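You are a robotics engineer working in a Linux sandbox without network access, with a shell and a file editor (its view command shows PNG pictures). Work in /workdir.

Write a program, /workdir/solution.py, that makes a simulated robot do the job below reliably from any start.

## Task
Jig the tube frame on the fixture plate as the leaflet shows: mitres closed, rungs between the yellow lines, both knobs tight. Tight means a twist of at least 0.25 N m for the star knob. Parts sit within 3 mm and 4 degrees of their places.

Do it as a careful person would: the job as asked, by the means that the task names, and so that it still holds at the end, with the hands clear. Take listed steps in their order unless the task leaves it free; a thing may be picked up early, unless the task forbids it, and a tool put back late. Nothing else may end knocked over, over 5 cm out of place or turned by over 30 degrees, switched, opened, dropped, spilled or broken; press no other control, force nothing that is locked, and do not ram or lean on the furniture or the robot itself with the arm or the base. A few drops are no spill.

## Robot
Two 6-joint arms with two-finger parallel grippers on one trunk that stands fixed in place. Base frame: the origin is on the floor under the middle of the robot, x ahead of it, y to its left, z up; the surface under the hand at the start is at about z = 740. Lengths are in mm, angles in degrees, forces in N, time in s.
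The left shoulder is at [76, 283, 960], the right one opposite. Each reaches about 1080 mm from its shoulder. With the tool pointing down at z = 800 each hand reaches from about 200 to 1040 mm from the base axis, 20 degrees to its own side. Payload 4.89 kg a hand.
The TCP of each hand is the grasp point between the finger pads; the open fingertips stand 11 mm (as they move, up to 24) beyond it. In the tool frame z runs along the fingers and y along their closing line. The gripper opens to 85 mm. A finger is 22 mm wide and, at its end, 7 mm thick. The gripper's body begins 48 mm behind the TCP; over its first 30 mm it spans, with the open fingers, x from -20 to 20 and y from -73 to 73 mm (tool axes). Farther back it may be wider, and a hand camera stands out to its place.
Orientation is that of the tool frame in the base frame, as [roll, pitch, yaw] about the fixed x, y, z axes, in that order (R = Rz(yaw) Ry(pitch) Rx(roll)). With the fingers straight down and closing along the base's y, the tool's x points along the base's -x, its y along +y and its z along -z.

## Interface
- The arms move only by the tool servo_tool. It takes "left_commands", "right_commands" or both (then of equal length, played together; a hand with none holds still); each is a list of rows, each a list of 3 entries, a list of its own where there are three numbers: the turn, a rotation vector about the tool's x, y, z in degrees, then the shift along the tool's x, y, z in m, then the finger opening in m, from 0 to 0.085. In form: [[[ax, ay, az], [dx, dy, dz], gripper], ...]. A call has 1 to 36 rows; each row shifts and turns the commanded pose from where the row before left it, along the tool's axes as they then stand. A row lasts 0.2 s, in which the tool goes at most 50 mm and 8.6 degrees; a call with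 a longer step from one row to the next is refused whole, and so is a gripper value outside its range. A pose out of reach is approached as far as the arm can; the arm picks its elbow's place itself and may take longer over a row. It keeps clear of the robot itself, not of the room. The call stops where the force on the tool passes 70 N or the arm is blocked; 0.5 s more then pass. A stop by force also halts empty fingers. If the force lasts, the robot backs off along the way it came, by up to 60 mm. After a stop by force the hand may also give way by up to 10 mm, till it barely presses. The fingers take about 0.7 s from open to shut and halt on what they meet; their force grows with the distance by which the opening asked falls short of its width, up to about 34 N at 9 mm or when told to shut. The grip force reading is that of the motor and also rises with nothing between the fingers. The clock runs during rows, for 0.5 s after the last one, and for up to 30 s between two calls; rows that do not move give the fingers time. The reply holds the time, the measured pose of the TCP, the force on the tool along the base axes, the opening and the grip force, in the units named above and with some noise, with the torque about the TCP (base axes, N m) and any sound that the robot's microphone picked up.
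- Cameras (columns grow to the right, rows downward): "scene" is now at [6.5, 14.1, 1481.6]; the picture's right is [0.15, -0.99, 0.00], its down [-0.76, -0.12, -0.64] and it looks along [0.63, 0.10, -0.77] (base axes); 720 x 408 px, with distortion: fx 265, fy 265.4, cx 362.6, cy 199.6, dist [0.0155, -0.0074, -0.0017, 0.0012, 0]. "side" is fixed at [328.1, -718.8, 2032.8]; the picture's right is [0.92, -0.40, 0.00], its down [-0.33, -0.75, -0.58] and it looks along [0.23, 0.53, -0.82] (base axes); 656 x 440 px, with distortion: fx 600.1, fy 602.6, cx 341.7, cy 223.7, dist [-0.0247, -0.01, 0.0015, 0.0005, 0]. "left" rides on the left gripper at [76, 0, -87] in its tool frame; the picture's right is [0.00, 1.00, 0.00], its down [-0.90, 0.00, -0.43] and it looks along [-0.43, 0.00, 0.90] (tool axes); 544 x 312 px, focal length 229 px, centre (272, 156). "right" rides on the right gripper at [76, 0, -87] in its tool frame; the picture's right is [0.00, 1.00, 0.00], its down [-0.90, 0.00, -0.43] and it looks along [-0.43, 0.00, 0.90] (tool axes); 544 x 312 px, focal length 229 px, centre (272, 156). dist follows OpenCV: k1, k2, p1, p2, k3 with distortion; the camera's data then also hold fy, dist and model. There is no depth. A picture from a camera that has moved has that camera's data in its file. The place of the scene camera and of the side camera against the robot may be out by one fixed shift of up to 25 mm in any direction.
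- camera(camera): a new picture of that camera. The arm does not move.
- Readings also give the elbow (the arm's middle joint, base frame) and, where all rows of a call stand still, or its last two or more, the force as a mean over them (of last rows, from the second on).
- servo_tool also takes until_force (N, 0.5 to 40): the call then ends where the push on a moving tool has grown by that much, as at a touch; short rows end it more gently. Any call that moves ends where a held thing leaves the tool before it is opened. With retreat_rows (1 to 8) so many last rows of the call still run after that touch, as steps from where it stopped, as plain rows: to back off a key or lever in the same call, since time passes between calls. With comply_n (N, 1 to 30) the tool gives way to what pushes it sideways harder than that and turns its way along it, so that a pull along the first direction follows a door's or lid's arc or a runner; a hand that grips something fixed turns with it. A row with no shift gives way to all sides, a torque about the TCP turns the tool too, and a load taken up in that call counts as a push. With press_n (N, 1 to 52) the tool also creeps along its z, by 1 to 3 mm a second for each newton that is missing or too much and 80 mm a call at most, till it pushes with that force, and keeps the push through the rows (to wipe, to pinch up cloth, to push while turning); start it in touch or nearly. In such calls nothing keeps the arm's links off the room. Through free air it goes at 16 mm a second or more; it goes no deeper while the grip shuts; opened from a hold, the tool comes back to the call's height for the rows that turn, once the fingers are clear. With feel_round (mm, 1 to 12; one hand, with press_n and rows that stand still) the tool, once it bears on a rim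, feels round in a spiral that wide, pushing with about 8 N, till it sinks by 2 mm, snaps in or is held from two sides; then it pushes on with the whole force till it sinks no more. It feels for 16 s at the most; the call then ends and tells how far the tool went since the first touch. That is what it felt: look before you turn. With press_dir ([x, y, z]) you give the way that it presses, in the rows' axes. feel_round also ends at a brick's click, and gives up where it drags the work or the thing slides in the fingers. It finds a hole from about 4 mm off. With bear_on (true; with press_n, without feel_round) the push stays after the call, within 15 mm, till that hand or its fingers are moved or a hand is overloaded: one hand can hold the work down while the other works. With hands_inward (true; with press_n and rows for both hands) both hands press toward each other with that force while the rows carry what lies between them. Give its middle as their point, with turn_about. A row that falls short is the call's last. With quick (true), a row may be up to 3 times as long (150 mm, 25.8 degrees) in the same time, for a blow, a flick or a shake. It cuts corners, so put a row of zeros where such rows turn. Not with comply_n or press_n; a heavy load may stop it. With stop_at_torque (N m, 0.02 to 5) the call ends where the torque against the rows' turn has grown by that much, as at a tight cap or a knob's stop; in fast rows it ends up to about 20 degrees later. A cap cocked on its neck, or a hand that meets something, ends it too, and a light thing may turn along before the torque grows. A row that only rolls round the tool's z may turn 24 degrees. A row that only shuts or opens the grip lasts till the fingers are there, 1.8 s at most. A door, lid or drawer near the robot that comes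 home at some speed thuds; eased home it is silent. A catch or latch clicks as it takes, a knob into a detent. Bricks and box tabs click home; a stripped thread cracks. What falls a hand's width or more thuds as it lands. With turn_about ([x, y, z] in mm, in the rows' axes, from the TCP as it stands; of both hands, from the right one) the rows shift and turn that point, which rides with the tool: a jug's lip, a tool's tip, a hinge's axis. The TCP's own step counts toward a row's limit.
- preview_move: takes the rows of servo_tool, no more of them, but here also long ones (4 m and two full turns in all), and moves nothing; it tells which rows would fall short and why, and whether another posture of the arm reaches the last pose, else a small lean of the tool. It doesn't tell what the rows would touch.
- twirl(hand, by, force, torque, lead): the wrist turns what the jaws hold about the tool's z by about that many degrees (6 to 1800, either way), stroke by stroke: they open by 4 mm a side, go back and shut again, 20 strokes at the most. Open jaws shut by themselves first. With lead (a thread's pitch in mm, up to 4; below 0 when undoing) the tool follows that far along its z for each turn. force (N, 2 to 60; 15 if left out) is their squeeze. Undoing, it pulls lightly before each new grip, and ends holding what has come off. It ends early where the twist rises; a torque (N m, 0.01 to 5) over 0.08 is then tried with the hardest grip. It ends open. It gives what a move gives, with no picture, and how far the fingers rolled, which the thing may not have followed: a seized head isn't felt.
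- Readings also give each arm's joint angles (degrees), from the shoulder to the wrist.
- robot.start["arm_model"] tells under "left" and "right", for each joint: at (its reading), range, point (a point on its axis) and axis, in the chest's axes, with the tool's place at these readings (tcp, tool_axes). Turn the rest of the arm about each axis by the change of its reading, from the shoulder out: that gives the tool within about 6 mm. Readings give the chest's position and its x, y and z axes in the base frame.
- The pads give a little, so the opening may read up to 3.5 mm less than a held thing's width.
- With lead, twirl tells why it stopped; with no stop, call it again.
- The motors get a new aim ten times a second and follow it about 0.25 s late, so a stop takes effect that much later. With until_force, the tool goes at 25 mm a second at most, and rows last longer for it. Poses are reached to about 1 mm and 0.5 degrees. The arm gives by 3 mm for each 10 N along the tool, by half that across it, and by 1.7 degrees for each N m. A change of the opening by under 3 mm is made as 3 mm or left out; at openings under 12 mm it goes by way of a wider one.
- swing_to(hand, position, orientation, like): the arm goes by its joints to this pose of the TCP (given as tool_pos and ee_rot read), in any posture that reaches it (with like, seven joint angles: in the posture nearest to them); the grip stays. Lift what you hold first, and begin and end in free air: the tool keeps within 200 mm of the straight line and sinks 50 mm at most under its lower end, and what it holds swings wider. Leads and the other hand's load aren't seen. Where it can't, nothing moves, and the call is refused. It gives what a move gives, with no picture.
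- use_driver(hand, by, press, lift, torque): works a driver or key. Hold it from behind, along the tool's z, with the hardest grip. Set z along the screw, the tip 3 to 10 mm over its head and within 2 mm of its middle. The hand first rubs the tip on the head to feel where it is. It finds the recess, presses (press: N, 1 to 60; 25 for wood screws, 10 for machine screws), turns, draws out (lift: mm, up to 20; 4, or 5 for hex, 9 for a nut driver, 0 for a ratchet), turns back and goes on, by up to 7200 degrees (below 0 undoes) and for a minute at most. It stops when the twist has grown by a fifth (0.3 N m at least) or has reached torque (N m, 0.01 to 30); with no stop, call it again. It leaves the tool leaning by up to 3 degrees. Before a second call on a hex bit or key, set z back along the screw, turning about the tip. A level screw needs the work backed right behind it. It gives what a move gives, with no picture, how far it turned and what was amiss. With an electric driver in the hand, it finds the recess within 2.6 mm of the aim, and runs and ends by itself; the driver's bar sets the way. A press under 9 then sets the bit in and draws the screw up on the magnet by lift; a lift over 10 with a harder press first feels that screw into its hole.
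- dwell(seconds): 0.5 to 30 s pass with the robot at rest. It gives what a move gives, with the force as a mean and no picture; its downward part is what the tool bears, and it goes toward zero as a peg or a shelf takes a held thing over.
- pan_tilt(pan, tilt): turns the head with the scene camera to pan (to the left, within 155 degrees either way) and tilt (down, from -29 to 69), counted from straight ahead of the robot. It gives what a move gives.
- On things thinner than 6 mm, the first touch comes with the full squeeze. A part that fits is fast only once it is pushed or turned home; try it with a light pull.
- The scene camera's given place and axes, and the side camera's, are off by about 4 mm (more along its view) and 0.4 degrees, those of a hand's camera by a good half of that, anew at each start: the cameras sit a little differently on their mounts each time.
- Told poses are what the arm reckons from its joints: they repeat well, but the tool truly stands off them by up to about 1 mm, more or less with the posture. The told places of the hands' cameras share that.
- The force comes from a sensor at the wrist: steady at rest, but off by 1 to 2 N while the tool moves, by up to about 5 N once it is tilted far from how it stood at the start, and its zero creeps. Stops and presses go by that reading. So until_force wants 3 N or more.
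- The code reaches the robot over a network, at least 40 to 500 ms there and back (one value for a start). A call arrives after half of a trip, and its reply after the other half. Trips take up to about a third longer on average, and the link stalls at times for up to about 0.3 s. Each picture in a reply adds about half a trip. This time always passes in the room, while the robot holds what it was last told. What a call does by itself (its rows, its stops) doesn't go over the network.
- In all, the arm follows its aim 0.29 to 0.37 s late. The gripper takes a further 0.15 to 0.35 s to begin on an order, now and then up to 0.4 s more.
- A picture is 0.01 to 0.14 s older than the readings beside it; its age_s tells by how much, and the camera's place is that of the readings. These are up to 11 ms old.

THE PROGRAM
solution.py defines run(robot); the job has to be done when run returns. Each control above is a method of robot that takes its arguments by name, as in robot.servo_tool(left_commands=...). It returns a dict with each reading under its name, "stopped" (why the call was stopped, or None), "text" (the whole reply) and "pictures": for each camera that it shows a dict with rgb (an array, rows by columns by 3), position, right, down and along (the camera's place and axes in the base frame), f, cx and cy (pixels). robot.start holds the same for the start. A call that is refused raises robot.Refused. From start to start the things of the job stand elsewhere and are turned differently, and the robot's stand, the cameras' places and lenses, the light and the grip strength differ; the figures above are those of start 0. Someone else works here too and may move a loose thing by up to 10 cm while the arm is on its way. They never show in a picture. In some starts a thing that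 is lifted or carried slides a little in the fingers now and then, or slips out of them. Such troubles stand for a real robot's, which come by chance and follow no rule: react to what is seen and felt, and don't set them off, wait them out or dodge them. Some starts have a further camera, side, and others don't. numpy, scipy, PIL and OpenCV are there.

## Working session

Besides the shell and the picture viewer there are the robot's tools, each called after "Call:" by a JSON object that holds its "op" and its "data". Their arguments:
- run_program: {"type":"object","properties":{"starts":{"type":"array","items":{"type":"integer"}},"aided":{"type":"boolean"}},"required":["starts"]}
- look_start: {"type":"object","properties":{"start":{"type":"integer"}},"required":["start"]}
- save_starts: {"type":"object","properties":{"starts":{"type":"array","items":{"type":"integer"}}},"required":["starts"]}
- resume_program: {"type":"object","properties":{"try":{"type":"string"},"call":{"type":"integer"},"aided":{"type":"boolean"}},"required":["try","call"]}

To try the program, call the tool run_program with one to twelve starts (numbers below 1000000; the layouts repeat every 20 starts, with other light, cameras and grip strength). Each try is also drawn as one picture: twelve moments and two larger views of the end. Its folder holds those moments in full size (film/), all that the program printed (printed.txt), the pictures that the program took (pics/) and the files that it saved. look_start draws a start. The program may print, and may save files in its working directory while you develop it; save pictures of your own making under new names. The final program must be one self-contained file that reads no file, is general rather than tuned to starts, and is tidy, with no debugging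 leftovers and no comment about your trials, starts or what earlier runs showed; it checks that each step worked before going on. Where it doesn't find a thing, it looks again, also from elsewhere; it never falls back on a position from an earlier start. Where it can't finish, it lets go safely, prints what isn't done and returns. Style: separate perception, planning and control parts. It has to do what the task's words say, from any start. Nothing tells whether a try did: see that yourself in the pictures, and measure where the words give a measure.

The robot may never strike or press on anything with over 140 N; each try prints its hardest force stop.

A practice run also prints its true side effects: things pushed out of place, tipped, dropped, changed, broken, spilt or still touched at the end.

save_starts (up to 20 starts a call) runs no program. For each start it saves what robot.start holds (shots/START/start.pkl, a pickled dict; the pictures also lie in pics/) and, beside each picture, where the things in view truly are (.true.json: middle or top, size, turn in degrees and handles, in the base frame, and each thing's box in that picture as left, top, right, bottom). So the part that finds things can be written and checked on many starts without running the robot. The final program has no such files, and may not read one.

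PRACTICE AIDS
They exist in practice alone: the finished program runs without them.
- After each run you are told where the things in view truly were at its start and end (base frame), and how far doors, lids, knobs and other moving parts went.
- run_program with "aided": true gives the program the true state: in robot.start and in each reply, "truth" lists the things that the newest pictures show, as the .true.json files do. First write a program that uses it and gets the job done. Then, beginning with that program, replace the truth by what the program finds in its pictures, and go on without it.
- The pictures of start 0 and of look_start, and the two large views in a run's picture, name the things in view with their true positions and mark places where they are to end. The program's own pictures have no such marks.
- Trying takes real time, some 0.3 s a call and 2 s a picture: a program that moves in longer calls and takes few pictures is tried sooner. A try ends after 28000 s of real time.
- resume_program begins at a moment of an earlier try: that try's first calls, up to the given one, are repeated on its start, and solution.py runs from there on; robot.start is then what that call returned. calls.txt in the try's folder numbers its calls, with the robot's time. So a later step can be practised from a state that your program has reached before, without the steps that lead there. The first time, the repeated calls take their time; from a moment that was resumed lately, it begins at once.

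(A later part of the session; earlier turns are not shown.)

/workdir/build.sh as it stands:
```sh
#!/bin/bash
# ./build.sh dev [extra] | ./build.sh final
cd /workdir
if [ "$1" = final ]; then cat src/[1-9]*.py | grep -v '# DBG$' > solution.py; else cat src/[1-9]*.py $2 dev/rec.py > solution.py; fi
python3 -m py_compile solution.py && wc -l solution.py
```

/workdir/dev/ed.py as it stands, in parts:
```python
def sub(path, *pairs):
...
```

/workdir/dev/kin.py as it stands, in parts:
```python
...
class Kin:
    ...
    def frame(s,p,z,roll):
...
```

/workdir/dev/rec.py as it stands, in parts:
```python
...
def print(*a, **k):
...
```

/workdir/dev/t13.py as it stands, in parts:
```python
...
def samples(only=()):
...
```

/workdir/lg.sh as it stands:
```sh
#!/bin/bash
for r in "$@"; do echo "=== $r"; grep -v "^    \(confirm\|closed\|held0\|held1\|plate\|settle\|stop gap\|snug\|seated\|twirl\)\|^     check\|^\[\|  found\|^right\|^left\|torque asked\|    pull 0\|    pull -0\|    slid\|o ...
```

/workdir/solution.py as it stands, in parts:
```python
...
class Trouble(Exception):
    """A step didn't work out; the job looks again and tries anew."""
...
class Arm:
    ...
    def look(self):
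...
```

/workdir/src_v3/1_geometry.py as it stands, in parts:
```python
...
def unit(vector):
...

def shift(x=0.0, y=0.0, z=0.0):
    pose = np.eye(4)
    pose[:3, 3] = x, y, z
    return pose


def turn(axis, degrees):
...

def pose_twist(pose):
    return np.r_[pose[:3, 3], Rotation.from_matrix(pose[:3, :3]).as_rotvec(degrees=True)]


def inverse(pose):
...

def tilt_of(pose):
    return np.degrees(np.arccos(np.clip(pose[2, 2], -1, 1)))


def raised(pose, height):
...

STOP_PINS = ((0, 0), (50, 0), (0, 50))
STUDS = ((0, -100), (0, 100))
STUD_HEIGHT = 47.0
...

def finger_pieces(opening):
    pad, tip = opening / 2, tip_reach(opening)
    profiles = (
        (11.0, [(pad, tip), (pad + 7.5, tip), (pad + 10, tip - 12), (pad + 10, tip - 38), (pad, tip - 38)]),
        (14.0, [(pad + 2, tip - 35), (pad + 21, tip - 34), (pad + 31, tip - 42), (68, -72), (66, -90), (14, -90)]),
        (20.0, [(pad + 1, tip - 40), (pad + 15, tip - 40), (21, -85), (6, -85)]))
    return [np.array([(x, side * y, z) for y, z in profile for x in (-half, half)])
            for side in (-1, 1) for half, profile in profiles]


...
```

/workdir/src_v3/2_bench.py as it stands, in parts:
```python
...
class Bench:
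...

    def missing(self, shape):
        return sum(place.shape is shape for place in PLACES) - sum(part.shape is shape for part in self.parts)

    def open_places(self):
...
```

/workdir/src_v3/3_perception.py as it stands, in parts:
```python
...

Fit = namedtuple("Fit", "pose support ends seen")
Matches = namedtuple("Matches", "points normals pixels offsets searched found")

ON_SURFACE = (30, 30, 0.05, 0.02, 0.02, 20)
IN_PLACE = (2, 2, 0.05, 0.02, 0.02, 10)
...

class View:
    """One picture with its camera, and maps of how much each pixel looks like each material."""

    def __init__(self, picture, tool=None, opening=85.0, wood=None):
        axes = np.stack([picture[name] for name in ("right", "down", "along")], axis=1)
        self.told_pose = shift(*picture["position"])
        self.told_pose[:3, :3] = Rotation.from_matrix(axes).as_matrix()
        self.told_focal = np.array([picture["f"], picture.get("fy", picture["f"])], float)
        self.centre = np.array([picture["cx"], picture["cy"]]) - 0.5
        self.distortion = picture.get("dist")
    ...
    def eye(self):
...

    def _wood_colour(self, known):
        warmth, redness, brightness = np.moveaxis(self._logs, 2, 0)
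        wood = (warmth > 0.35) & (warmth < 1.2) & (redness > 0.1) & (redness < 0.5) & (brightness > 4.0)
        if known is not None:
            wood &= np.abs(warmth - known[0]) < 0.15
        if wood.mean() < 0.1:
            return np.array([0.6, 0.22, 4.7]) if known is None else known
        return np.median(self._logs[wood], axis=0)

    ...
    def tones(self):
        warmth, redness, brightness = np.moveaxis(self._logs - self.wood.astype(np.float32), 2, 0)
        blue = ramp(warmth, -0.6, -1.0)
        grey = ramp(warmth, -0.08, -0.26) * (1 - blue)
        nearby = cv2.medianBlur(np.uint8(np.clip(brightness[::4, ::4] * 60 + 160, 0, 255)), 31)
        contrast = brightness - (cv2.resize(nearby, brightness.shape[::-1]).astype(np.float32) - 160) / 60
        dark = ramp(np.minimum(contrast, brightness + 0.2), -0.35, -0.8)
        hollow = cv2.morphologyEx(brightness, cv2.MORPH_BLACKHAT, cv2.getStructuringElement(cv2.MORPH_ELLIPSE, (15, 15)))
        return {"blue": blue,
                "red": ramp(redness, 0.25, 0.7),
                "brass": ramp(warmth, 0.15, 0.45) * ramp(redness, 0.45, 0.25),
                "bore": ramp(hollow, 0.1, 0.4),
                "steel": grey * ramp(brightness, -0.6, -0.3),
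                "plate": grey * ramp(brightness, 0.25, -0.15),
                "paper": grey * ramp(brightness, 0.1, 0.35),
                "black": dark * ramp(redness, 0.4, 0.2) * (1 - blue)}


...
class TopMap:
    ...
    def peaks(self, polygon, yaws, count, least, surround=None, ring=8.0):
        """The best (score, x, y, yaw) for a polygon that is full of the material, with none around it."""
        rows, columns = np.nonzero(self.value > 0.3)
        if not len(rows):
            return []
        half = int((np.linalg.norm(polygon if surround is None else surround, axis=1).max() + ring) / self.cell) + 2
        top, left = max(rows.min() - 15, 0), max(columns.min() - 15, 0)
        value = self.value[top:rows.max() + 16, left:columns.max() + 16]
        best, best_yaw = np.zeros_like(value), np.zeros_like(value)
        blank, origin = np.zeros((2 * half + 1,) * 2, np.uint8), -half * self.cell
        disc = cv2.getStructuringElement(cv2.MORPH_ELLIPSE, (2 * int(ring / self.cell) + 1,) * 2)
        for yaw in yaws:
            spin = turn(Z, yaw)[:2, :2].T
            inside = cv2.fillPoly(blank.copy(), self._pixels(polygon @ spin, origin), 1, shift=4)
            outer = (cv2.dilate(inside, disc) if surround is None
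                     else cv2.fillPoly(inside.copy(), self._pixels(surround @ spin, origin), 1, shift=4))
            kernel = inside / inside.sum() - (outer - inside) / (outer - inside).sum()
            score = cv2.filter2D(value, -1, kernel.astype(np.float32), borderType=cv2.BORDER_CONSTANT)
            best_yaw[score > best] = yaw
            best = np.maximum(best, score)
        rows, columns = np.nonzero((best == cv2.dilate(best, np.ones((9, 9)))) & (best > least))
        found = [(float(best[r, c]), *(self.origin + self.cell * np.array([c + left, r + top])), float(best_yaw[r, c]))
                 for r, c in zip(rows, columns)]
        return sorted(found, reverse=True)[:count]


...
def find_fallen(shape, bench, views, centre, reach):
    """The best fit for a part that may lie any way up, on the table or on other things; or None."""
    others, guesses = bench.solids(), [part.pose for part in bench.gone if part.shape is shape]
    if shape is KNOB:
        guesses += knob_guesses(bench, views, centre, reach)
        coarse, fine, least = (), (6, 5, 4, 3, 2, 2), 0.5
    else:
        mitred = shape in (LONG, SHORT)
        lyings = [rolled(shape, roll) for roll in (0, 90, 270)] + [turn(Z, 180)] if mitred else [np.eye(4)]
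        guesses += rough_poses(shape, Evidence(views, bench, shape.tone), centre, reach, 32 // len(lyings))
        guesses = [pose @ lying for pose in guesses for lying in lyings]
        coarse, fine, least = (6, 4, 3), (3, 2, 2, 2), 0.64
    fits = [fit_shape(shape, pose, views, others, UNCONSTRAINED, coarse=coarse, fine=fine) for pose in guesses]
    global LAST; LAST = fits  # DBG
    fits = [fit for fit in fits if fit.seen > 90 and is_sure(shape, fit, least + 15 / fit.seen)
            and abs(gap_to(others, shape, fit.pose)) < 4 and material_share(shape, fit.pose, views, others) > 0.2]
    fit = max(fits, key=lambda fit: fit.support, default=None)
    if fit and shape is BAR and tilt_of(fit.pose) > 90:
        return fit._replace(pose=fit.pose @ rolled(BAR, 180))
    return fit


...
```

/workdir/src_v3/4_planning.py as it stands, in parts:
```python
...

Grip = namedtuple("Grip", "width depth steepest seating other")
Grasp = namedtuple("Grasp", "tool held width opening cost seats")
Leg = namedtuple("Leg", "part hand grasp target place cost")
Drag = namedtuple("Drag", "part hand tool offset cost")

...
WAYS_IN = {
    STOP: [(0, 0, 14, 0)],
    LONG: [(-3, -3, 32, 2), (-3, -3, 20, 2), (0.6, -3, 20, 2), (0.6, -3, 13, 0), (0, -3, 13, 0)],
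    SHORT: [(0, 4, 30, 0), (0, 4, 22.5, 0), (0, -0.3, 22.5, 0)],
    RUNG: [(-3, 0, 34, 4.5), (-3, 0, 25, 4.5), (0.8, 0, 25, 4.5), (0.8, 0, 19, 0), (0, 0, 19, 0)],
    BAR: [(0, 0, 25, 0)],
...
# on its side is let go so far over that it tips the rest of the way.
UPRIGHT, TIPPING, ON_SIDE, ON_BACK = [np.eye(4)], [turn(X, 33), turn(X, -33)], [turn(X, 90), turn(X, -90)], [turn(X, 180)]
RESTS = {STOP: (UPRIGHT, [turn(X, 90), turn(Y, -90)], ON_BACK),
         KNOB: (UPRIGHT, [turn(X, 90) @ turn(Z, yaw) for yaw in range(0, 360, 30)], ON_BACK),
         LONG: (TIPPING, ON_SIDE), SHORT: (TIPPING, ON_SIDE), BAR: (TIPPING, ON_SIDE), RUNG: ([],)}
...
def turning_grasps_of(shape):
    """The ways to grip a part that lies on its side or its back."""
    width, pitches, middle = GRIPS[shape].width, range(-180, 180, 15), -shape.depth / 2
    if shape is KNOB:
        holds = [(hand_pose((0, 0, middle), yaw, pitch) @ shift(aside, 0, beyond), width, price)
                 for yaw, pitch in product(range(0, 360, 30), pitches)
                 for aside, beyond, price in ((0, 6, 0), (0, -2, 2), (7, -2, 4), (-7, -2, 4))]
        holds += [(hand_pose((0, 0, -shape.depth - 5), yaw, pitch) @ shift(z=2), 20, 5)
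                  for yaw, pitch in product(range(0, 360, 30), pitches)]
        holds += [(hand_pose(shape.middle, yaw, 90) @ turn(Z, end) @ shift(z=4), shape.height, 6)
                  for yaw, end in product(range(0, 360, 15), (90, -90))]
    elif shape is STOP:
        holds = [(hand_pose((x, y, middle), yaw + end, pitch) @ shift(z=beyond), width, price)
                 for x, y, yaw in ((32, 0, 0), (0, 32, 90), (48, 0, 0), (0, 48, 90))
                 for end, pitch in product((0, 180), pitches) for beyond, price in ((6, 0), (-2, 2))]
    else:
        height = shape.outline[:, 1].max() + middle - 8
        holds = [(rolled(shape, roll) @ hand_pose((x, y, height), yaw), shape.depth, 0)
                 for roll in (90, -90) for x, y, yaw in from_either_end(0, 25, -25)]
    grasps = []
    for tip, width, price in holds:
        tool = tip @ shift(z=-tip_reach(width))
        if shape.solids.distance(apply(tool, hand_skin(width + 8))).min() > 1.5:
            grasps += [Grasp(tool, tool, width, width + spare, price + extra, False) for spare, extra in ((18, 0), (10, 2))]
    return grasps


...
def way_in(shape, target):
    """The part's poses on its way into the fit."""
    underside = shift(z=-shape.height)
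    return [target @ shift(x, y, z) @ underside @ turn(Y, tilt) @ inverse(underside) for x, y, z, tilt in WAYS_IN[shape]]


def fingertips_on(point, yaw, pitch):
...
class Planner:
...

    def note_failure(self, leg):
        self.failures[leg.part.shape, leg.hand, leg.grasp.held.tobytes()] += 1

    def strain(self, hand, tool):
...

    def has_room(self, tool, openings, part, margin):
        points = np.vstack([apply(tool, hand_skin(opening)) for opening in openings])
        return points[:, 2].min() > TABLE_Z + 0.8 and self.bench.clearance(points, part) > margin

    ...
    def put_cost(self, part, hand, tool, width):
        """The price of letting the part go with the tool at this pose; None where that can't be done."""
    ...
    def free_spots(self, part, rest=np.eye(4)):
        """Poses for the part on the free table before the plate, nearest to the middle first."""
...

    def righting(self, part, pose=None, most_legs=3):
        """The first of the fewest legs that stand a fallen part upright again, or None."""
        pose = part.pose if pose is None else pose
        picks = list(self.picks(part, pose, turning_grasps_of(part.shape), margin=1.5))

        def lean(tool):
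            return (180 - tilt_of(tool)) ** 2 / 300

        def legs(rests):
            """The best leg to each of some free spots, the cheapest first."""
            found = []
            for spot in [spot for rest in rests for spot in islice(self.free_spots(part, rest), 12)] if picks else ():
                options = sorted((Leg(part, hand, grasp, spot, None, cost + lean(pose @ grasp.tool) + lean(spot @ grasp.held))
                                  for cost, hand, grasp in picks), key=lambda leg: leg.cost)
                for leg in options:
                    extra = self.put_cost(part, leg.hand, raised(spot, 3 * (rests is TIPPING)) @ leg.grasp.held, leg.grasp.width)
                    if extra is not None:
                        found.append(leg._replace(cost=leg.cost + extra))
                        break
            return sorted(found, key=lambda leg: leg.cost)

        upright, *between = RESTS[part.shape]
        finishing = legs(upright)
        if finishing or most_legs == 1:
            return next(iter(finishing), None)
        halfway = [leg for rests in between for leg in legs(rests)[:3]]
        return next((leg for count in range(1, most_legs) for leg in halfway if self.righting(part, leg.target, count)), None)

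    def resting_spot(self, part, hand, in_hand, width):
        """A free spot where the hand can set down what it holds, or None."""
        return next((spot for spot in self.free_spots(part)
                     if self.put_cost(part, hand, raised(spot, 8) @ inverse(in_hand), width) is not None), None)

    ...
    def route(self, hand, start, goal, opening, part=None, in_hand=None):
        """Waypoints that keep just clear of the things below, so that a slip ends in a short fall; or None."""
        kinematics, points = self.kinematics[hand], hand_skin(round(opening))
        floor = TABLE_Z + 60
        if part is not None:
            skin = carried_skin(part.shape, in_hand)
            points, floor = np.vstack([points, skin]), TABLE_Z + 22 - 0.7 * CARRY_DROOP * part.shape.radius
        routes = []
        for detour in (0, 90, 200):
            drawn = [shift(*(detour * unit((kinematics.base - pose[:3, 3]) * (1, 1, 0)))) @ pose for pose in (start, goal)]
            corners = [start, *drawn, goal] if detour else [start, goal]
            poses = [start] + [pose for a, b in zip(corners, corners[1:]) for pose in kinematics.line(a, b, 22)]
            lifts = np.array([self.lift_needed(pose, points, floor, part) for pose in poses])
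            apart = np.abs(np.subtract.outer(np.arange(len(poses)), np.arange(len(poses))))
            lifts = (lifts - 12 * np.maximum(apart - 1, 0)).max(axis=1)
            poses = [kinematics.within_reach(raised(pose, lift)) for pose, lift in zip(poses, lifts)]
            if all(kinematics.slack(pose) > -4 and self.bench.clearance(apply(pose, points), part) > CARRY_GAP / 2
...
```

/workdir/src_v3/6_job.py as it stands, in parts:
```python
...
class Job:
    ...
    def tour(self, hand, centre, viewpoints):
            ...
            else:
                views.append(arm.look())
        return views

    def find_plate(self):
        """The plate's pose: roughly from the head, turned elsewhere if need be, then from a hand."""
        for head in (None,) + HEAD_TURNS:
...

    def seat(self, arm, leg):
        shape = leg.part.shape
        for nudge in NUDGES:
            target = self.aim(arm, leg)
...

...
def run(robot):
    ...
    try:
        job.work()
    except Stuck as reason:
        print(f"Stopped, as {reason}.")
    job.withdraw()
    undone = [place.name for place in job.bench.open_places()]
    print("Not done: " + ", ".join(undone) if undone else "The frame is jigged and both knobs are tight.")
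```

```bash
cd /workdir && cat > /tmp/e1.py <<'EOF'
import sys; sys.path.insert(0,'/workdir/dev')
from ed import sub
sub('src/1_geometry.py',
('''def shift(x=0.0, y=0.0, z=0.0):
''','''def shift(x=0.0, y=0.0, z=0.0):
'''),
('''def pose_twist(pose):
''','''def pose_twist(pose):
    """A pose's shift and rotation vector."""
'''),
('''def tilt_of(pose):
''','''def tilt_of(pose):
    """The angle between a pose's z axis and the vertical."""
'''),
('''STOP_PINS = ((0, 0), (50, 0), (0, 50))
''','''STOP_PINS = ((0, 0), (50, 0), (0, 50))
'''),
('''def finger_pieces(opening):
''','''def finger_pieces(opening):
    """The corners of the convex pieces of both fingers, in the tool frame."""
'''))
sub('src/2_bench.py',
('''    def missing(self, shape):
''','''    def missing(self, shape):
        """How many parts of this shape have yet to be found."""
'''))
sub('src/3_perception.py',
('''ON_SURFACE = (30,''','''# How far a fit may move from its first guess: shifts along x, y and z, then turns about them.
ON_SURFACE = (30,'''),
('''Fit = namedtuple("Fit", "pose support ends seen")
''','''# A fit's support is the share of the edges that were found, ends is that of its best end, seen counts the samples.
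Fit = namedtuple("Fit", "pose support ends seen")
'''),
('''        hollow = cv2.morphologyEx(brightness, cv2.MORPH_BLACKHAT, cv2.getStructuringElement(cv2.MORPH_ELLIPSE, (15, 15)))
''','''        hollow = cv2.morphologyEx(brightness, cv2.MORPH_BLACKHAT, disc(7))
'''),
('''class View:
''','''def disc(radius):
    return cv2.getStructuringElement(cv2.MORPH_ELLIPSE, (2 * radius + 1,) * 2)


class View:
'''),
('''        disc = cv2.getStructuringElement(cv2.MORPH_ELLIPSE, (2 * int(ring / self.cell) + 1,) * 2)
''',''),
('''cv2.dilate(inside, disc) if''','''cv2.dilate(inside, disc(int(ring / self.cell))) if'''),
('''    def _wood_colour(self, known):
''','''    def _wood_colour(self, known):
        """The table's colour in this picture, which the other colours are measured against."""
'''),
('''    global LAST; LAST = fits  # DBG
''','''    global LAST; LAST = fits  # DBG
'''))
sub('src/4_planning.py',
('''Grip = namedtuple("Grip", "width depth steepest seating other")
Grasp = namedtuple("Grasp", "tool held width opening cost seats")
Leg = namedtuple("Leg", "part hand grasp target place cost")
''','''# A grasp's tool is where the hand goes, held is where it is on the part once the pads have squared that up.
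# A leg takes a part to a target pose: into its place or, without a place, onto the table.
Grip = namedtuple("Grip", "width depth steepest seating other")
Grasp = namedtuple("Grasp", "tool held width opening cost seats")
Leg = namedtuple("Leg", "part hand grasp target place cost")
'''),
('''UPRIGHT, TIPPING, ON_SIDE, ON_BACK = [np.eye(4)], [turn(X, 33), turn(X, -33)], [turn(X, 90), turn(X, -90)], [turn(X, 180)]
''','''UPRIGHT = [np.eye(4)]
TIPPING = [turn(X, 33), turn(X, -33)]
ON_SIDE = [turn(X, 90), turn(X, -90)]
ON_BACK = [turn(X, 180)]
'''),
('''            grasps += [Grasp(tool, tool, width, width + spare, price + extra, False) for spare, extra in ((18, 0), (10, 2))]
''','''            for spare, extra in ((18, 0), (10, 2)):
                grasps.append(Grasp(tool, tool, width, width + spare, price + extra, False))
'''),
('''    return [target @ shift(x, y, z) @ underside @ turn(Y, tilt) @ inverse(underside) for x, y, z, tilt in WAYS_IN[shape]]
''','''    return [target @ shift(x, y, z) @ underside @ turn(Y, tilt) @ inverse(underside)
            for x, y, z, tilt in WAYS_IN[shape]]
'''),
(('''    def righting(self''','''    def resting_spot'''),'''    def turning_legs(self, part, pose, picks, rests):
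        """The best leg to each of some free spots where the part would rest in these ways, the cheapest first."""
        def lean(tool):
            return (180 - tilt_of(tool)) ** 2 / 300

        legs = []
        for spot in [spot for rest in rests for spot in islice(self.free_spots(part, rest), 12)]:
            options = [Leg(part, hand, grasp, spot, None, cost + lean(pose @ grasp.tool) + lean(spot @ grasp.held))
                       for cost, hand, grasp in picks]
            for leg in sorted(options, key=lambda leg: leg.cost):
                tool = raised(spot, 3 * (rests is TIPPING)) @ leg.grasp.held
                extra = self.put_cost(part, leg.hand, tool, leg.grasp.width)
                if extra is not None:
                    legs.append(leg._replace(cost=leg.cost + extra))
                    break
        return sorted(legs, key=lambda leg: leg.cost)

    def righting(self, part, pose=None, most_legs=3):
        """The first of the fewest legs that stand a fallen part upright again, or None."""
        pose = part.pose if pose is None else pose
        picks = list(self.picks(part, pose, turning_grasps_of(part.shape), margin=1.5))
        if not picks:
            return None
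        upright, *between = RESTS[part.shape]
        finishing = self.turning_legs(part, pose, picks, upright)
        if finishing or most_legs == 1:
            return next(iter(finishing), None)
        halfway = [leg for rests in between for leg in self.turning_legs(part, pose, picks, rests)[:3]]
        for count, leg in product(range(1, most_legs), halfway):
            if self.righting(part, leg.target, count):
                return leg
        return None

'''),
('''            drawn = [shift(*(detour * unit((kinematics.base - pose[:3, 3]) * (1, 1, 0)))) @ pose for pose in (start, goal)]
''','''            drawn = [shift(*detour * unit((kinematics.base - end[:3, 3]) * (1, 1, 0))) @ end for end in (start, goal)]
'''),
('''    def note_failure(self, leg):
''','''    def note_failure(self, leg):
        """Make the leg's hand and hold dearer, so that another one gets its turn."""
'''),
('''    def has_room(self, tool, openings, part, margin):
''','''    def has_room(self, tool, openings, part, margin):
        """Whether the hand keeps clear of the table and of all things but the part."""
'''))
sub('src/6_job.py',
('''                views.append(arm.look())
        return views
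''','''                views.append(arm.look())
        if not views:
            raise Trouble("no viewpoint can be reached")
        return views
'''),
('''    def seat(self, arm, leg):
''','''    def seat(self, arm, leg):
        """Put the held part into its place, aiming afresh each time that it catches."""
'''),
('''    except Stuck as reason:
        print(f"Stopped, as {reason}.")
''','''    except Stuck as reason:
        print(f"Stopped, as {reason}.")
    except Exception as error:
        print(f"Stopped by an unforeseen error: {error!r}")
        import traceback; print(traceback.format_exc())  # DBG
'''))
EOF
python3 /tmp/e1.py && ./build.sh final && awk 'length>120{print FILENAME":"FNR": "length}' solution.py; grep -n "DBG\|VERBOSE\|LAST" solution.py; python3 dev/t10.py 021_start1 366 | tail -4;  python3 dev/t10.py 021_start1 52 | tail -4
```

```text
1883 solution.py
  found short tube []
  fallen short tube [570.6  -7.1 751.9] tilt 92.1 s1.00 w1.00 n624
right short tube right from [570.63  -7.09 751.85] 92 tool tilt 2.0854089534821867 to [559.65 -90.   757.29] 33 56.999999999999986 None cost 10.9 0.1s
right short tube right from [559.65 -90.   757.29] 33 tool tilt 32.99999999999997 to [774.79 -99.95 774.47] 0 0.0 SEAT cost 0.0 0.0s
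  found corner stop []
  fallen corner stop [ 667.1 -253.5  776.8] tilt 90.3 s0.83 w1.00 n388
near right corner stop left from [ 667.12 -253.49  776.81] 90 tool tilt 58.27195956782694 to [559.65   0.   755.5 ] 0 32.0 None cost 10.4 0.2s
near right corner stop right from [ 887.64 -452.48  755.47] 0 tool tilt 0.0033465192354356077 to [ 699.79 -100.02  766.47] 0 0.0 SEAT cost 0.0 0.0s
```

```bash
cd /workdir && ./build.sh dev && df -h /workdir | tail -1 && du -sh runs
```

```text
2000 solution.py
/dev/vda        252G  5.5G   76G   7% /
4.0G	runs
```

Call:
{"op": "run_program", "data": {"starts": [100,101,102,103,104,105,106,107,108,109], "aided": true}}

```text
start 100: the program ran to its end; ended at 1019 s after 324 calls; force stops 0; side effects: none; picture: runs/035_start100/film.png
truly, at the start (base frame, mm): corner stop middle [460.0, -152.0, 756.0], turned 140.0 degrees; corner stop middle [803.0, -384.0, 756.0], turned 123.0 degrees; corner stop middle [674.0, -358.0, 756.0], turned -150.0 degrees; corner stop middle [697.0, -221.0, 756.0], turned -77.0 degrees; long mitred tube middle [618.0, 286.0, 752.0], turned 3.0 degrees; short mitred tube middle [569.0, 422.0, 752.0], turned 3.0 degrees; square-cut rung middle [807.0, 421.0, 752.0], turned 9.0 degrees; red clamp bar middle [859.0, 147.0, 746.0], turned -94.0 degrees; long mitred tube middle [731.0, 359.0, 752.0], turned -4.0 degrees; short mitred tube middle [643.0, 518.0, 752.0], turned -14.0 degrees; square-cut rung middle [881.0, 484.0, 752.0], turned -13.0 degrees; red clamp bar middle [845.0, -55.0, 746.0], turned -90.0 degrees; star knob middle [783.0, -170.0, 753.0], turned -22.0 degrees; star knob middle [796.0, -268.0, 753.0], turned 60.0 degrees
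truly, at the end (base frame, mm): corner stop middle [600.0, -100.0, 766.0], turned -180.0 degrees; corner stop middle [600.0, 200.0, 766.0], turned 90.0 degrees; corner stop middle [750.0, -100.0, 766.0], turned -90.0 degrees; corner stop middle [750.0, 200.0, 766.0], turned 0.0 degrees; long mitred tube middle [599.0, 50.0, 774.0], turned -90.0 degrees; short mitred tube middle [675.0, -99.0, 774.0], turned 0.0 degrees; square-cut rung middle [675.0, 0.0, 774.0], turned 0.0 degrees; red clamp bar middle [675.0, -50.0, 793.0], turned 0.0 degrees; long mitred tube middle [751.0, 50.0, 774.0], turned 90.0 degrees; short mitred tube middle [675.0, 199.0, 774.0], turned -180.0 degrees; square-cut rung middle [675.0, 99.0, 774.0], turned 0.0 degrees; red clamp bar middle [675.0, 150.0, 793.0], turned -180.0 degrees; star knob middle [675.0, 150.0, 812.0], turned -105.0 degrees; star knob middle [675.0, -50.0, 812.0], turned 17.0 degrees

start 101: the program ran to its end; ended at 1346 s after 430 calls; force stops 0; side effects: none; picture: runs/035_start101/film.png
truly, at the start (base frame, mm): corner stop middle [744.0, -459.0, 756.0], turned 162.0 degrees; corner stop middle [522.0, -329.0, 756.0], turned 23.0 degrees; corner stop middle [734.0, -313.0, 756.0], turned 79.0 degrees; corner stop middle [888.0, -452.0, 756.0], turned 114.0 degrees; long mitred tube middle [798.0, 305.0, 752.0], turned -1.0 degrees; short mitred tube middle [730.0, 412.0, 752.0], turned 4.0 degrees; square-cut rung middle [971.0, 405.0, 752.0], turned -4.0 degrees; red clamp bar middle [956.0, 133.0, 746.0], turned -95.0 degrees; long mitred tube middle [866.0, 355.0, 752.0], turned -2.0 degrees; short mitred tube middle [743.0, 518.0, 752.0], turned 4.0 degrees; square-cut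 rung middle [906.0, 491.0, 752.0], turned -29.0 degrees; red clamp bar middle [933.0, -80.0, 746.0], turned -96.0 degrees; star knob middle [964.0, -217.0, 753.0], turned -124.0 degrees; star knob middle [852.0, -220.0, 753.0], turned -69.0 degrees
truly, at the end (base frame, mm): corner stop middle [700.0, -100.0, 766.0], turned -180.0 degrees; corner stop middle [850.0, 200.0, 766.0], turned 0.0 degrees; corner stop middle [700.0, 200.0, 766.0], turned 90.0 degrees; corner stop middle [850.0, -100.0, 766.0], turned -90.0 degrees; long mitred tube middle [851.0, 50.0, 774.0], turned 90.0 degrees; short mitred tube middle [774.0, -99.0, 774.0], turned 0.0 degrees; square-cut rung middle [775.0, 100.0, 774.0], turned -180.0 degrees; red clamp bar middle [775.0, -50.0, 793.0], turned 0.0 degrees; long mitred tube middle [699.0, 50.0, 774.0], turned -90.0 degrees; short mitred tube middle [775.0, 199.0, 774.0], turned 180.0 degrees; square-cut rung middle [775.0, 0.0, 774.0], turned 0.0 degrees; red clamp bar middle [776.0, 149.0, 793.0], turned 0.0 degrees; star knob middle [775.0, 150.0, 812.0], turned -165.0 degrees; star knob middle [775.0, -50.0, 812.0], turned -101.0 degrees

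start 102: the program ran to its end; ended at 922 s after 298 calls; force stops 0; side effects: none; picture: runs/035_start102/film.png
truly, at the start (base frame, mm): corner stop middle [435.0, -32.0, 756.0], turned 1.0 degrees; corner stop middle [441.0, -253.0, 756.0], turned -116.0 degrees; corner stop middle [558.0, -153.0, 756.0], turned 162.0 degrees; corner stop middle [620.0, -275.0, 756.0], turned 168.0 degrees; long mitred tube middle [694.0, 347.0, 752.0], turned -1.0 degrees; short mitred tube middle [654.0, 455.0, 752.0], turned -1.0 degrees; square-cut rung middle [835.0, 462.0, 752.0], turned -1.0 degrees; red clamp bar middle [842.0, 211.0, 746.0], turned -88.0 degrees; long mitred tube middle [657.0, 402.0, 752.0], turned 2.0 degrees; short mitred tube middle [601.0, 555.0, 752.0], turned 30.0 degrees; square-cut rung middle [860.0, 544.0, 752.0], turned -14.0 degrees; red clamp bar middle [842.0, -16.0, 746.0], turned -85.0 degrees; star knob middle [710.0, -139.0, 753.0], turned -59.0 degrees; star knob middle [900.0, -323.0, 753.0], turned 141.0 degrees
truly, at the end (base frame, mm): corner stop middle [600.0, 250.0, 766.0], turned 90.0 degrees; corner stop middle [750.0, 250.0, 766.0], turned 0.0 degrees; corner stop middle [750.0, -50.0, 766.0], turned -90.0 degrees; corner stop middle [600.0, -50.0, 766.0], turned -180.0 degrees; long mitred tube middle [751.0, 100.0, 774.0], turned 90.0 degrees; short mitred tube middle [675.0, 249.0, 774.0], turned -180.0 degrees; square-cut rung middle [674.0, 50.0, 774.0], turned 0.0 degrees; red clamp bar middle [676.0, 1.0, 793.0], turned 0.0 degrees; long mitred tube middle [599.0, 100.0, 774.0], turned -90.0 degrees; short mitred tube middle [674.0, -50.0, 774.0], turned 0.0 degrees; square-cut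 rung middle [675.0, 149.0, 774.0], turned 0.0 degrees; red clamp bar middle [675.0, 200.0, 793.0], turned 0.0 degrees; star knob middle [675.0, 0.0, 812.0], turned -152.0 degrees; star knob middle [675.0, 200.0, 812.0], turned 140.0 degrees

start 103: the program ran to its end; ended at 1266 s after 436 calls; force stops 0; side effects: none; picture: runs/035_start103/film.png
truly, at the start (base frame, mm): corner stop middle [641.0, -261.0, 756.0], turned -136.0 degrees; corner stop middle [543.0, -431.0, 756.0], turned -8.0 degrees; corner stop middle [780.0, -223.0, 756.0], turned -47.0 degrees; corner stop middle [750.0, -416.0, 756.0], turned 159.0 degrees; long mitred tube middle [733.0, 286.0, 752.0], turned 4.0 degrees; short mitred tube middle [692.0, 412.0, 752.0], turned 2.0 degrees; square-cut rung middle [926.0, 411.0, 752.0], turned -1.0 degrees; red clamp bar middle [935.0, 159.0, 746.0], turned 92.0 degrees; long mitred tube middle [760.0, 351.0, 752.0], turned 3.0 degrees; short mitred tube middle [649.0, 503.0, 752.0], turned 1.0 degrees; square-cut rung middle [886.0, 531.0, 752.0], turned 25.0 degrees; red clamp bar middle [940.0, -66.0, 746.0], turned -76.0 degrees; star knob middle [872.0, -202.0, 753.0], turned -84.0 degrees; star knob middle [972.0, -338.0, 753.0], turned -26.0 degrees
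truly, at the end (base frame, mm): corner stop middle [850.0, -100.0, 766.0], turned -90.0 degrees; corner stop middle [850.0, 200.0, 766.0], turned 0.0 degrees; corner stop middle [700.0, 200.0, 766.0], turned 90.0 degrees; corner stop middle [700.0, -100.0, 766.0], turned -180.0 degrees; long mitred tube middle [699.0, 50.0, 774.0], turned -90.0 degrees; short mitred tube middle [774.0, -99.0, 774.0], turned 0.0 degrees; square-cut rung middle [774.0, 100.0, 774.0], turned 0.0 degrees; red clamp bar middle [775.0, -50.0, 793.0], turned 0.0 degrees; long mitred tube middle [851.0, 49.0, 774.0], turned 90.0 degrees; short mitred tube middle [775.0, 199.0, 774.0], turned 180.0 degrees; square-cut rung middle [775.0, 0.0, 774.0], turned 0.0 degrees; red clamp bar middle [776.0, 150.0, 793.0], turned 0.0 degrees; star knob middle [775.0, -50.0, 812.0], turned -99.0 degrees; star knob middle [775.0, 150.0, 812.0], turned -43.0 degrees

start 104: the program ran to its end; ended at 976 s after 306 calls; force stops 0; side effects: none; picture: runs/035_start104/film.png
truly, at the start (base frame, mm): corner stop middle [712.0, -504.0, 756.0], turned 161.0 degrees; corner stop middle [607.0, -468.0, 756.0], turned -85.0 degrees; corner stop middle [469.0, -349.0, 756.0], turned -117.0 degrees; corner stop middle [440.0, -481.0, 756.0], turned 13.0 degrees; long mitred tube middle [767.0, 149.0, 752.0], turned 6.0 degrees; short mitred tube middle [640.0, 264.0, 752.0], turned 0.0 degrees; square-cut rung middle [851.0, 274.0, 752.0], turned 5.0 degrees; red clamp bar middle [854.0, 4.0, 746.0], turned -84.0 degrees; long mitred tube middle [795.0, 217.0, 752.0], turned -2.0 degrees; short mitred tube middle [622.0, 349.0, 752.0], turned 21.0 degrees; square-cut rung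 middle [889.0, 336.0, 752.0], turned 8.0 degrees; red clamp bar middle [844.0, -197.0, 746.0], turned -87.0 degrees; star knob middle [715.0, -327.0, 753.0], turned -115.0 degrees; star knob middle [841.0, -472.0, 753.0], turned 81.0 degrees
truly, at the end (base frame, mm): corner stop middle [600.0, -250.0, 766.0], turned -180.0 degrees; corner stop middle [750.0, 50.0, 766.0], turned 0.0 degrees; corner stop middle [750.0, -250.0, 766.0], turned -90.0 degrees; corner stop middle [600.0, 50.0, 766.0], turned 90.0 degrees; long mitred tube middle [751.0, -99.0, 774.0], turned 90.0 degrees; short mitred tube middle [676.0, -248.0, 774.0], turned 0.0 degrees; square-cut rung middle [675.0, -149.0, 774.0], turned 0.0 degrees; red clamp bar middle [675.0, -1.0, 793.0], turned 0.0 degrees; long mitred tube middle [599.0, -100.0, 774.0], turned -90.0 degrees; short mitred tube middle [674.0, 49.0, 774.0], turned 180.0 degrees; square-cut rung middle [675.0, -50.0, 774.0], turned 0.0 degrees; red clamp bar middle [675.0, -200.0, 793.0], turned 180.0 degrees; star knob middle [675.0, 0.0, 812.0], turned -41.0 degrees; star knob middle [675.0, -200.0, 812.0], turned 88.0 degrees

start 105: the program ran to its end; ended at 1088 s after 358 calls; force stops 0; side effects: none; picture: runs/035_start105/film.png
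truly, at the start (base frame, mm): corner stop middle [501.0, -126.0, 756.0], turned 43.0 degrees; corner stop middle [648.0, -183.0, 756.0], turned -27.0 degrees; corner stop middle [991.0, -293.0, 756.0], turned 99.0 degrees; corner stop middle [544.0, -384.0, 756.0], turned 54.0 degrees; long mitred tube middle [797.0, 334.0, 752.0], turned 3.0 degrees; short mitred tube middle [616.0, 476.0, 752.0], turned 2.0 degrees; square-cut rung middle [797.0, 462.0, 752.0], turned -2.0 degrees; red clamp bar middle [858.0, 185.0, 746.0], turned -86.0 degrees; long mitred tube middle [631.0, 402.0, 752.0], turned 2.0 degrees; short mitred tube middle [596.0, 552.0, 752.0], turned -9.0 degrees; square-cut rung middle [770.0, 580.0, 752.0], turned -16.0 degrees; red clamp bar middle [861.0, -55.0, 746.0], turned -104.0 degrees; star knob middle [748.0, -179.0, 753.0], turned -113.0 degrees; star knob middle [821.0, -259.0, 753.0], turned -57.0 degrees
truly, at the end (base frame, mm): corner stop middle [750.0, -50.0, 766.0], turned -90.0 degrees; corner stop middle [600.0, 251.0, 766.0], turned 90.0 degrees; corner stop middle [750.0, 251.0, 766.0], turned 0.0 degrees; corner stop middle [600.0, -49.0, 766.0], turned -180.0 degrees; long mitred tube middle [599.0, 101.0, 774.0], turned -90.0 degrees; short mitred tube middle [675.0, -48.0, 774.0], turned 0.0 degrees; square-cut rung middle [675.0, 50.0, 774.0], turned 0.0 degrees; red clamp bar middle [675.0, 0.0, 793.0], turned 0.0 degrees; long mitred tube middle [751.0, 101.0, 774.0], turned 90.0 degrees; short mitred tube middle [675.0, 249.0, 774.0], turned -180.0 degrees; square-cut rung middle [674.0, 150.0, 774.0], turned 0.0 degrees; red clamp bar middle [675.0, 200.0, 793.0], turned 180.0 degrees; star knob middle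 [675.0, 0.0, 812.0], turned -167.0 degrees; star knob middle [675.0, 200.0, 812.0], turned -50.0 degrees

start 106: the program ran to its end; ended at 1216 s after 417 calls; force stops 0; side effects: none; picture: runs/035_start106/film.png
truly, at the start (base frame, mm): corner stop middle [596.0, -296.0, 756.0], turned -78.0 degrees; corner stop middle [526.0, -449.0, 756.0], turned -6.0 degrees; corner stop middle [711.0, -325.0, 756.0], turned 74.0 degrees; corner stop middle [753.0, -482.0, 756.0], turned 62.0 degrees; long mitred tube middle [711.0, 186.0, 752.0], turned 4.0 degrees; short mitred tube middle [690.0, 314.0, 752.0], turned 0.0 degrees; square-cut rung middle [953.0, 269.0, 752.0], turned -29.0 degrees; red clamp bar middle [913.0, 64.0, 746.0], turned -89.0 degrees; long mitred tube middle [701.0, 269.0, 752.0], turned 1.0 degrees; short mitred tube middle [612.0, 375.0, 752.0], turned -173.0 degrees; square-cut rung middle [815.0, 451.0, 752.0], turned -179.0 degrees; red clamp bar middle [888.0, -188.0, 746.0], turned -94.0 degrees; star knob middle [904.0, -382.0, 753.0], turned 36.0 degrees; star knob middle [833.0, -334.0, 753.0], turned -132.0 degrees
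truly, at the end (base frame, mm): corner stop middle [800.0, -200.0, 766.0], turned -90.0 degrees; corner stop middle [650.0, 100.0, 766.0], turned 90.0 degrees; corner stop middle [650.0, -200.0, 766.0], turned -180.0 degrees; corner stop middle [800.0, 100.0, 766.0], turned 0.0 degrees; long mitred tube middle [649.0, -49.0, 774.0], turned -90.0 degrees; short mitred tube middle [725.0, 99.0, 774.0], turned 180.0 degrees; square-cut rung middle [725.0, 0.0, 774.0], turned 180.0 degrees; red clamp bar middle [725.0, 50.0, 793.0], turned 0.0 degrees; long mitred tube middle [801.0, -50.0, 774.0], turned 90.0 degrees; short mitred tube middle [724.0, -199.0, 774.0], turned 0.0 degrees; square-cut rung middle [724.0, -100.0, 774.0], turned -180.0 degrees; red clamp bar middle [724.0, -150.0, 793.0], turned 0.0 degrees; star knob middle [725.0, 50.0, 812.0], turned 13.0 degrees; star knob middle [725.0, -150.0, 812.0], turned -160.0 degrees

start 107: the program ran to its end; ended at 1006 s after 310 calls; force stops 0; side effects: none; picture: runs/035_start107/film.png
truly, at the start (base frame, mm): corner stop middle [705.0, -351.0, 756.0], turned -134.0 degrees; corner stop middle [476.0, -404.0, 756.0], turned -110.0 degrees; corner stop middle [644.0, -534.0, 756.0], turned -92.0 degrees; corner stop middle [946.0, -405.0, 756.0], turned 31.0 degrees; long mitred tube middle [725.0, 140.0, 752.0], turned 3.0 degrees; short mitred tube middle [620.0, 268.0, 752.0], turned 1.0 degrees; square-cut rung middle [845.0, 268.0, 752.0], turned -1.0 degrees; red clamp bar middle [834.0, 16.0, 746.0], turned -103.0 degrees; long mitred tube middle [771.0, 205.0, 752.0], turned 4.0 degrees; short mitred tube middle [699.0, 362.0, 752.0], turned 0.0 degrees; square-cut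 rung middle [920.0, 330.0, 752.0], turned 1.0 degrees; red clamp bar middle [837.0, -230.0, 746.0], turned -99.0 degrees; star knob middle [808.0, -383.0, 753.0], turned -89.0 degrees; star knob middle [826.0, -463.0, 753.0], turned 93.0 degrees
truly, at the end (base frame, mm): corner stop middle [600.0, -250.0, 766.0], turned -180.0 degrees; corner stop middle [750.0, -250.0, 766.0], turned -90.0 degrees; corner stop middle [600.0, 51.0, 766.0], turned 90.0 degrees; corner stop middle [750.0, 50.0, 766.0], turned 0.0 degrees; long mitred tube middle [751.0, -100.0, 774.0], turned 90.0 degrees; short mitred tube middle [675.0, -248.0, 774.0], turned 0.0 degrees; square-cut rung middle [674.0, -150.0, 774.0], turned 0.0 degrees; red clamp bar middle [674.0, 0.0, 793.0], turned 0.0 degrees; long mitred tube middle [599.0, -99.0, 774.0], turned -90.0 degrees; short mitred tube middle [675.0, 50.0, 774.0], turned 180.0 degrees; square-cut rung middle [675.0, -51.0, 774.0], turned 0.0 degrees; red clamp bar middle [674.0, -199.0, 793.0], turned -180.0 degrees; star knob middle [675.0, 0.0, 812.0], turned -95.0 degrees; star knob middle [675.0, -200.0, 812.0], turned 80.0 degrees

start 108: the program ran to its end; ended at 962 s after 329 calls; force stops 0; side effects: none; picture: runs/035_start108/film.png
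truly, at the start (base frame, mm): corner stop middle [656.0, -189.0, 756.0], turned -125.0 degrees; corner stop middle [641.0, -344.0, 756.0], turned 83.0 degrees; corner stop middle [773.0, -227.0, 756.0], turned -76.0 degrees; corner stop middle [772.0, -416.0, 756.0], turned 157.0 degrees; long mitred tube middle [788.0, 286.0, 752.0], turned 2.0 degrees; short mitred tube middle [672.0, 419.0, 752.0], turned 4.0 degrees; square-cut rung middle [948.0, 418.0, 752.0], turned -6.0 degrees; red clamp bar middle [896.0, 140.0, 746.0], turned -86.0 degrees; long mitred tube middle [775.0, 350.0, 752.0], turned 6.0 degrees; short mitred tube middle [671.0, 475.0, 752.0], turned -1.0 degrees; square-cut rung middle [872.0, 500.0, 752.0], turned 31.0 degrees; red clamp bar middle [885.0, -65.0, 746.0], turned -92.0 degrees; star knob middle [865.0, -209.0, 753.0], turned 85.0 degrees; star knob middle [972.0, -342.0, 753.0], turned 125.0 degrees
truly, at the end (base frame, mm): corner stop middle [800.0, -100.0, 766.0], turned -90.0 degrees; corner stop middle [650.0, 200.0, 766.0], turned 90.0 degrees; corner stop middle [800.0, 200.0, 766.0], turned 0.0 degrees; corner stop middle [650.0, -100.0, 766.0], turned -180.0 degrees; long mitred tube middle [649.0, 50.0, 774.0], turned -90.0 degrees; short mitred tube middle [725.0, -98.0, 774.0], turned 0.0 degrees; square-cut rung middle [725.0, 100.0, 774.0], turned -180.0 degrees; red clamp bar middle [725.0, -50.0, 793.0], turned 0.0 degrees; long mitred tube middle [801.0, 50.0, 774.0], turned 90.0 degrees; short mitred tube middle [725.0, 199.0, 774.0], turned -180.0 degrees; square-cut rung middle [725.0, 1.0, 774.0], turned 0.0 degrees; red clamp bar middle [726.0, 150.0, 793.0], turned 0.0 degrees; star knob middle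 [725.0, -50.0, 812.0], turned 87.0 degrees; star knob middle [725.0, 150.0, 812.0], turned 141.0 degrees

start 109: the program ran to its end; ended at 932 s after 324 calls; force stops 0; side effects: none; picture: runs/035_start109/film.png
truly, at the start (base frame, mm): corner stop middle [687.0, -275.0, 756.0], turned 124.0 degrees; corner stop middle [674.0, -409.0, 756.0], turned 179.0 degrees; corner stop middle [451.0, -259.0, 756.0], turned -85.0 degrees; corner stop middle [878.0, -384.0, 756.0], turned -176.0 degrees; long mitred tube middle [720.0, 228.0, 752.0], turned 4.0 degrees; short mitred tube middle [581.0, 375.0, 752.0], turned -3.0 degrees; square-cut rung middle [756.0, 371.0, 752.0], turned 9.0 degrees; red clamp bar middle [868.0, 78.0, 746.0], turned -91.0 degrees; long mitred tube middle [710.0, 310.0, 752.0], turned -2.0 degrees; short mitred tube middle [642.0, 464.0, 752.0], turned -25.0 degrees; square-cut rung middle [894.0, 443.0, 752.0], turned 15.0 degrees; red clamp bar middle [834.0, -109.0, 746.0], turned -97.0 degrees; star knob middle [884.0, -248.0, 753.0], turned -122.0 degrees; star knob middle [826.0, -506.0, 753.0], turned -142.0 degrees
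truly, at the end (base frame, mm): corner stop middle [600.0, 150.0, 766.0], turned 90.0 degrees; corner stop middle [600.0, -150.0, 766.0], turned -180.0 degrees; corner stop middle [750.0, 150.0, 766.0], turned 0.0 degrees; corner stop middle [750.0, -150.0, 766.0], turned -90.0 degrees; long mitred tube middle [599.0, 1.0, 774.0], turned -90.0 degrees; short mitred tube middle [675.0, -148.0, 774.0], turned 0.0 degrees; square-cut rung middle [675.0, -50.0, 774.0], turned 0.0 degrees; red clamp bar middle [675.0, -101.0, 793.0], turned 0.0 degrees; long mitred tube middle [751.0, -1.0, 774.0], turned 90.0 degrees; short mitred tube middle [675.0, 149.0, 774.0], turned -180.0 degrees; square-cut rung middle [674.0, 50.0, 774.0], turned 0.0 degrees; red clamp bar middle [675.0, 100.0, 793.0], turned 0.0 degrees; star knob middle [675.0, 100.0, 812.0], turned -162.0 degrees; star knob middle [675.0, -100.0, 812.0], turned -163.0 degrees
```

```bash
cd /workdir; ./lg.sh $(cd runs; ls -d 035_*) | cut -c1-150 | grep -v "true\|fallen\|rss\|servo_tool stopped\|    short \["
```

```text
=== 035_start100
Looking again, as there is no room for the fingers.
The frame is jigged and both knobs are tight.
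=== 035_start101
Looking again, as the grip missed.
Looking again, as it needs a closer look.
    met [  0.14   0.1  -12.59  -0.19  -0.1    0.09] [-0.1  0.5  2.2] [-0.06 -0.03  0.05]
Looking again, as the fingers met something.
The frame is jigged and both knobs are tight.
=== 035_start102
The frame is jigged and both knobs are tight.
=== 035_start103
Looking again, as the corner stop has left the fingers.
    met [-0.03 -0.34 -5.61 -0.2  -0.2  -0.02] [ 0.  -0.8 -0.4] [ 0.08 -0.18  0.01]
Looking again, as the fingers met something.
    met [ 0.11  0.37 -9.06 -0.09 -0.   -0.11] [ 1.  -2.2  0.3] [ 0.25 -0.1   0.  ]
Looking again, as the fingers met something.
Looking again, as the star knob has left the fingers.
The frame is jigged and both knobs are tight.
=== 035_start104
The frame is jigged and both knobs are tight.
=== 035_start105
    met [ -0.5    0.81 -14.43  -0.3   -0.    -0.  ] [0.2 0.1 0.3] [-0.03 -0.06  0.03]
Looking again, as the fingers met something.
Looking again, as the corner stop has left the fingers.
    again gap -0.2 [ 0.16  0.16 -0.38  0.24  0.08  0.2 ] [-0.7 -2.6  3.4] [-0.22  0.06  0.06]
Looking again, as the short tube has left the fingers.
The frame is jigged and both knobs are tight.
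=== 035_start106
    feel []
    feel []
The frame is jigged and both knobs are tight.
=== 035_start107
    again gap -0.1 [-0.07 -0.11 -0.29  0.06 -0.39  0.23] [2.4 0.  6.3] [0.05 0.28 0.  ]
The frame is jigged and both knobs are tight.
=== 035_start108
The frame is jigged and both knobs are tight.
=== 035_start109
Looking again, as the grip missed.
The frame is jigged and both knobs are tight.
```

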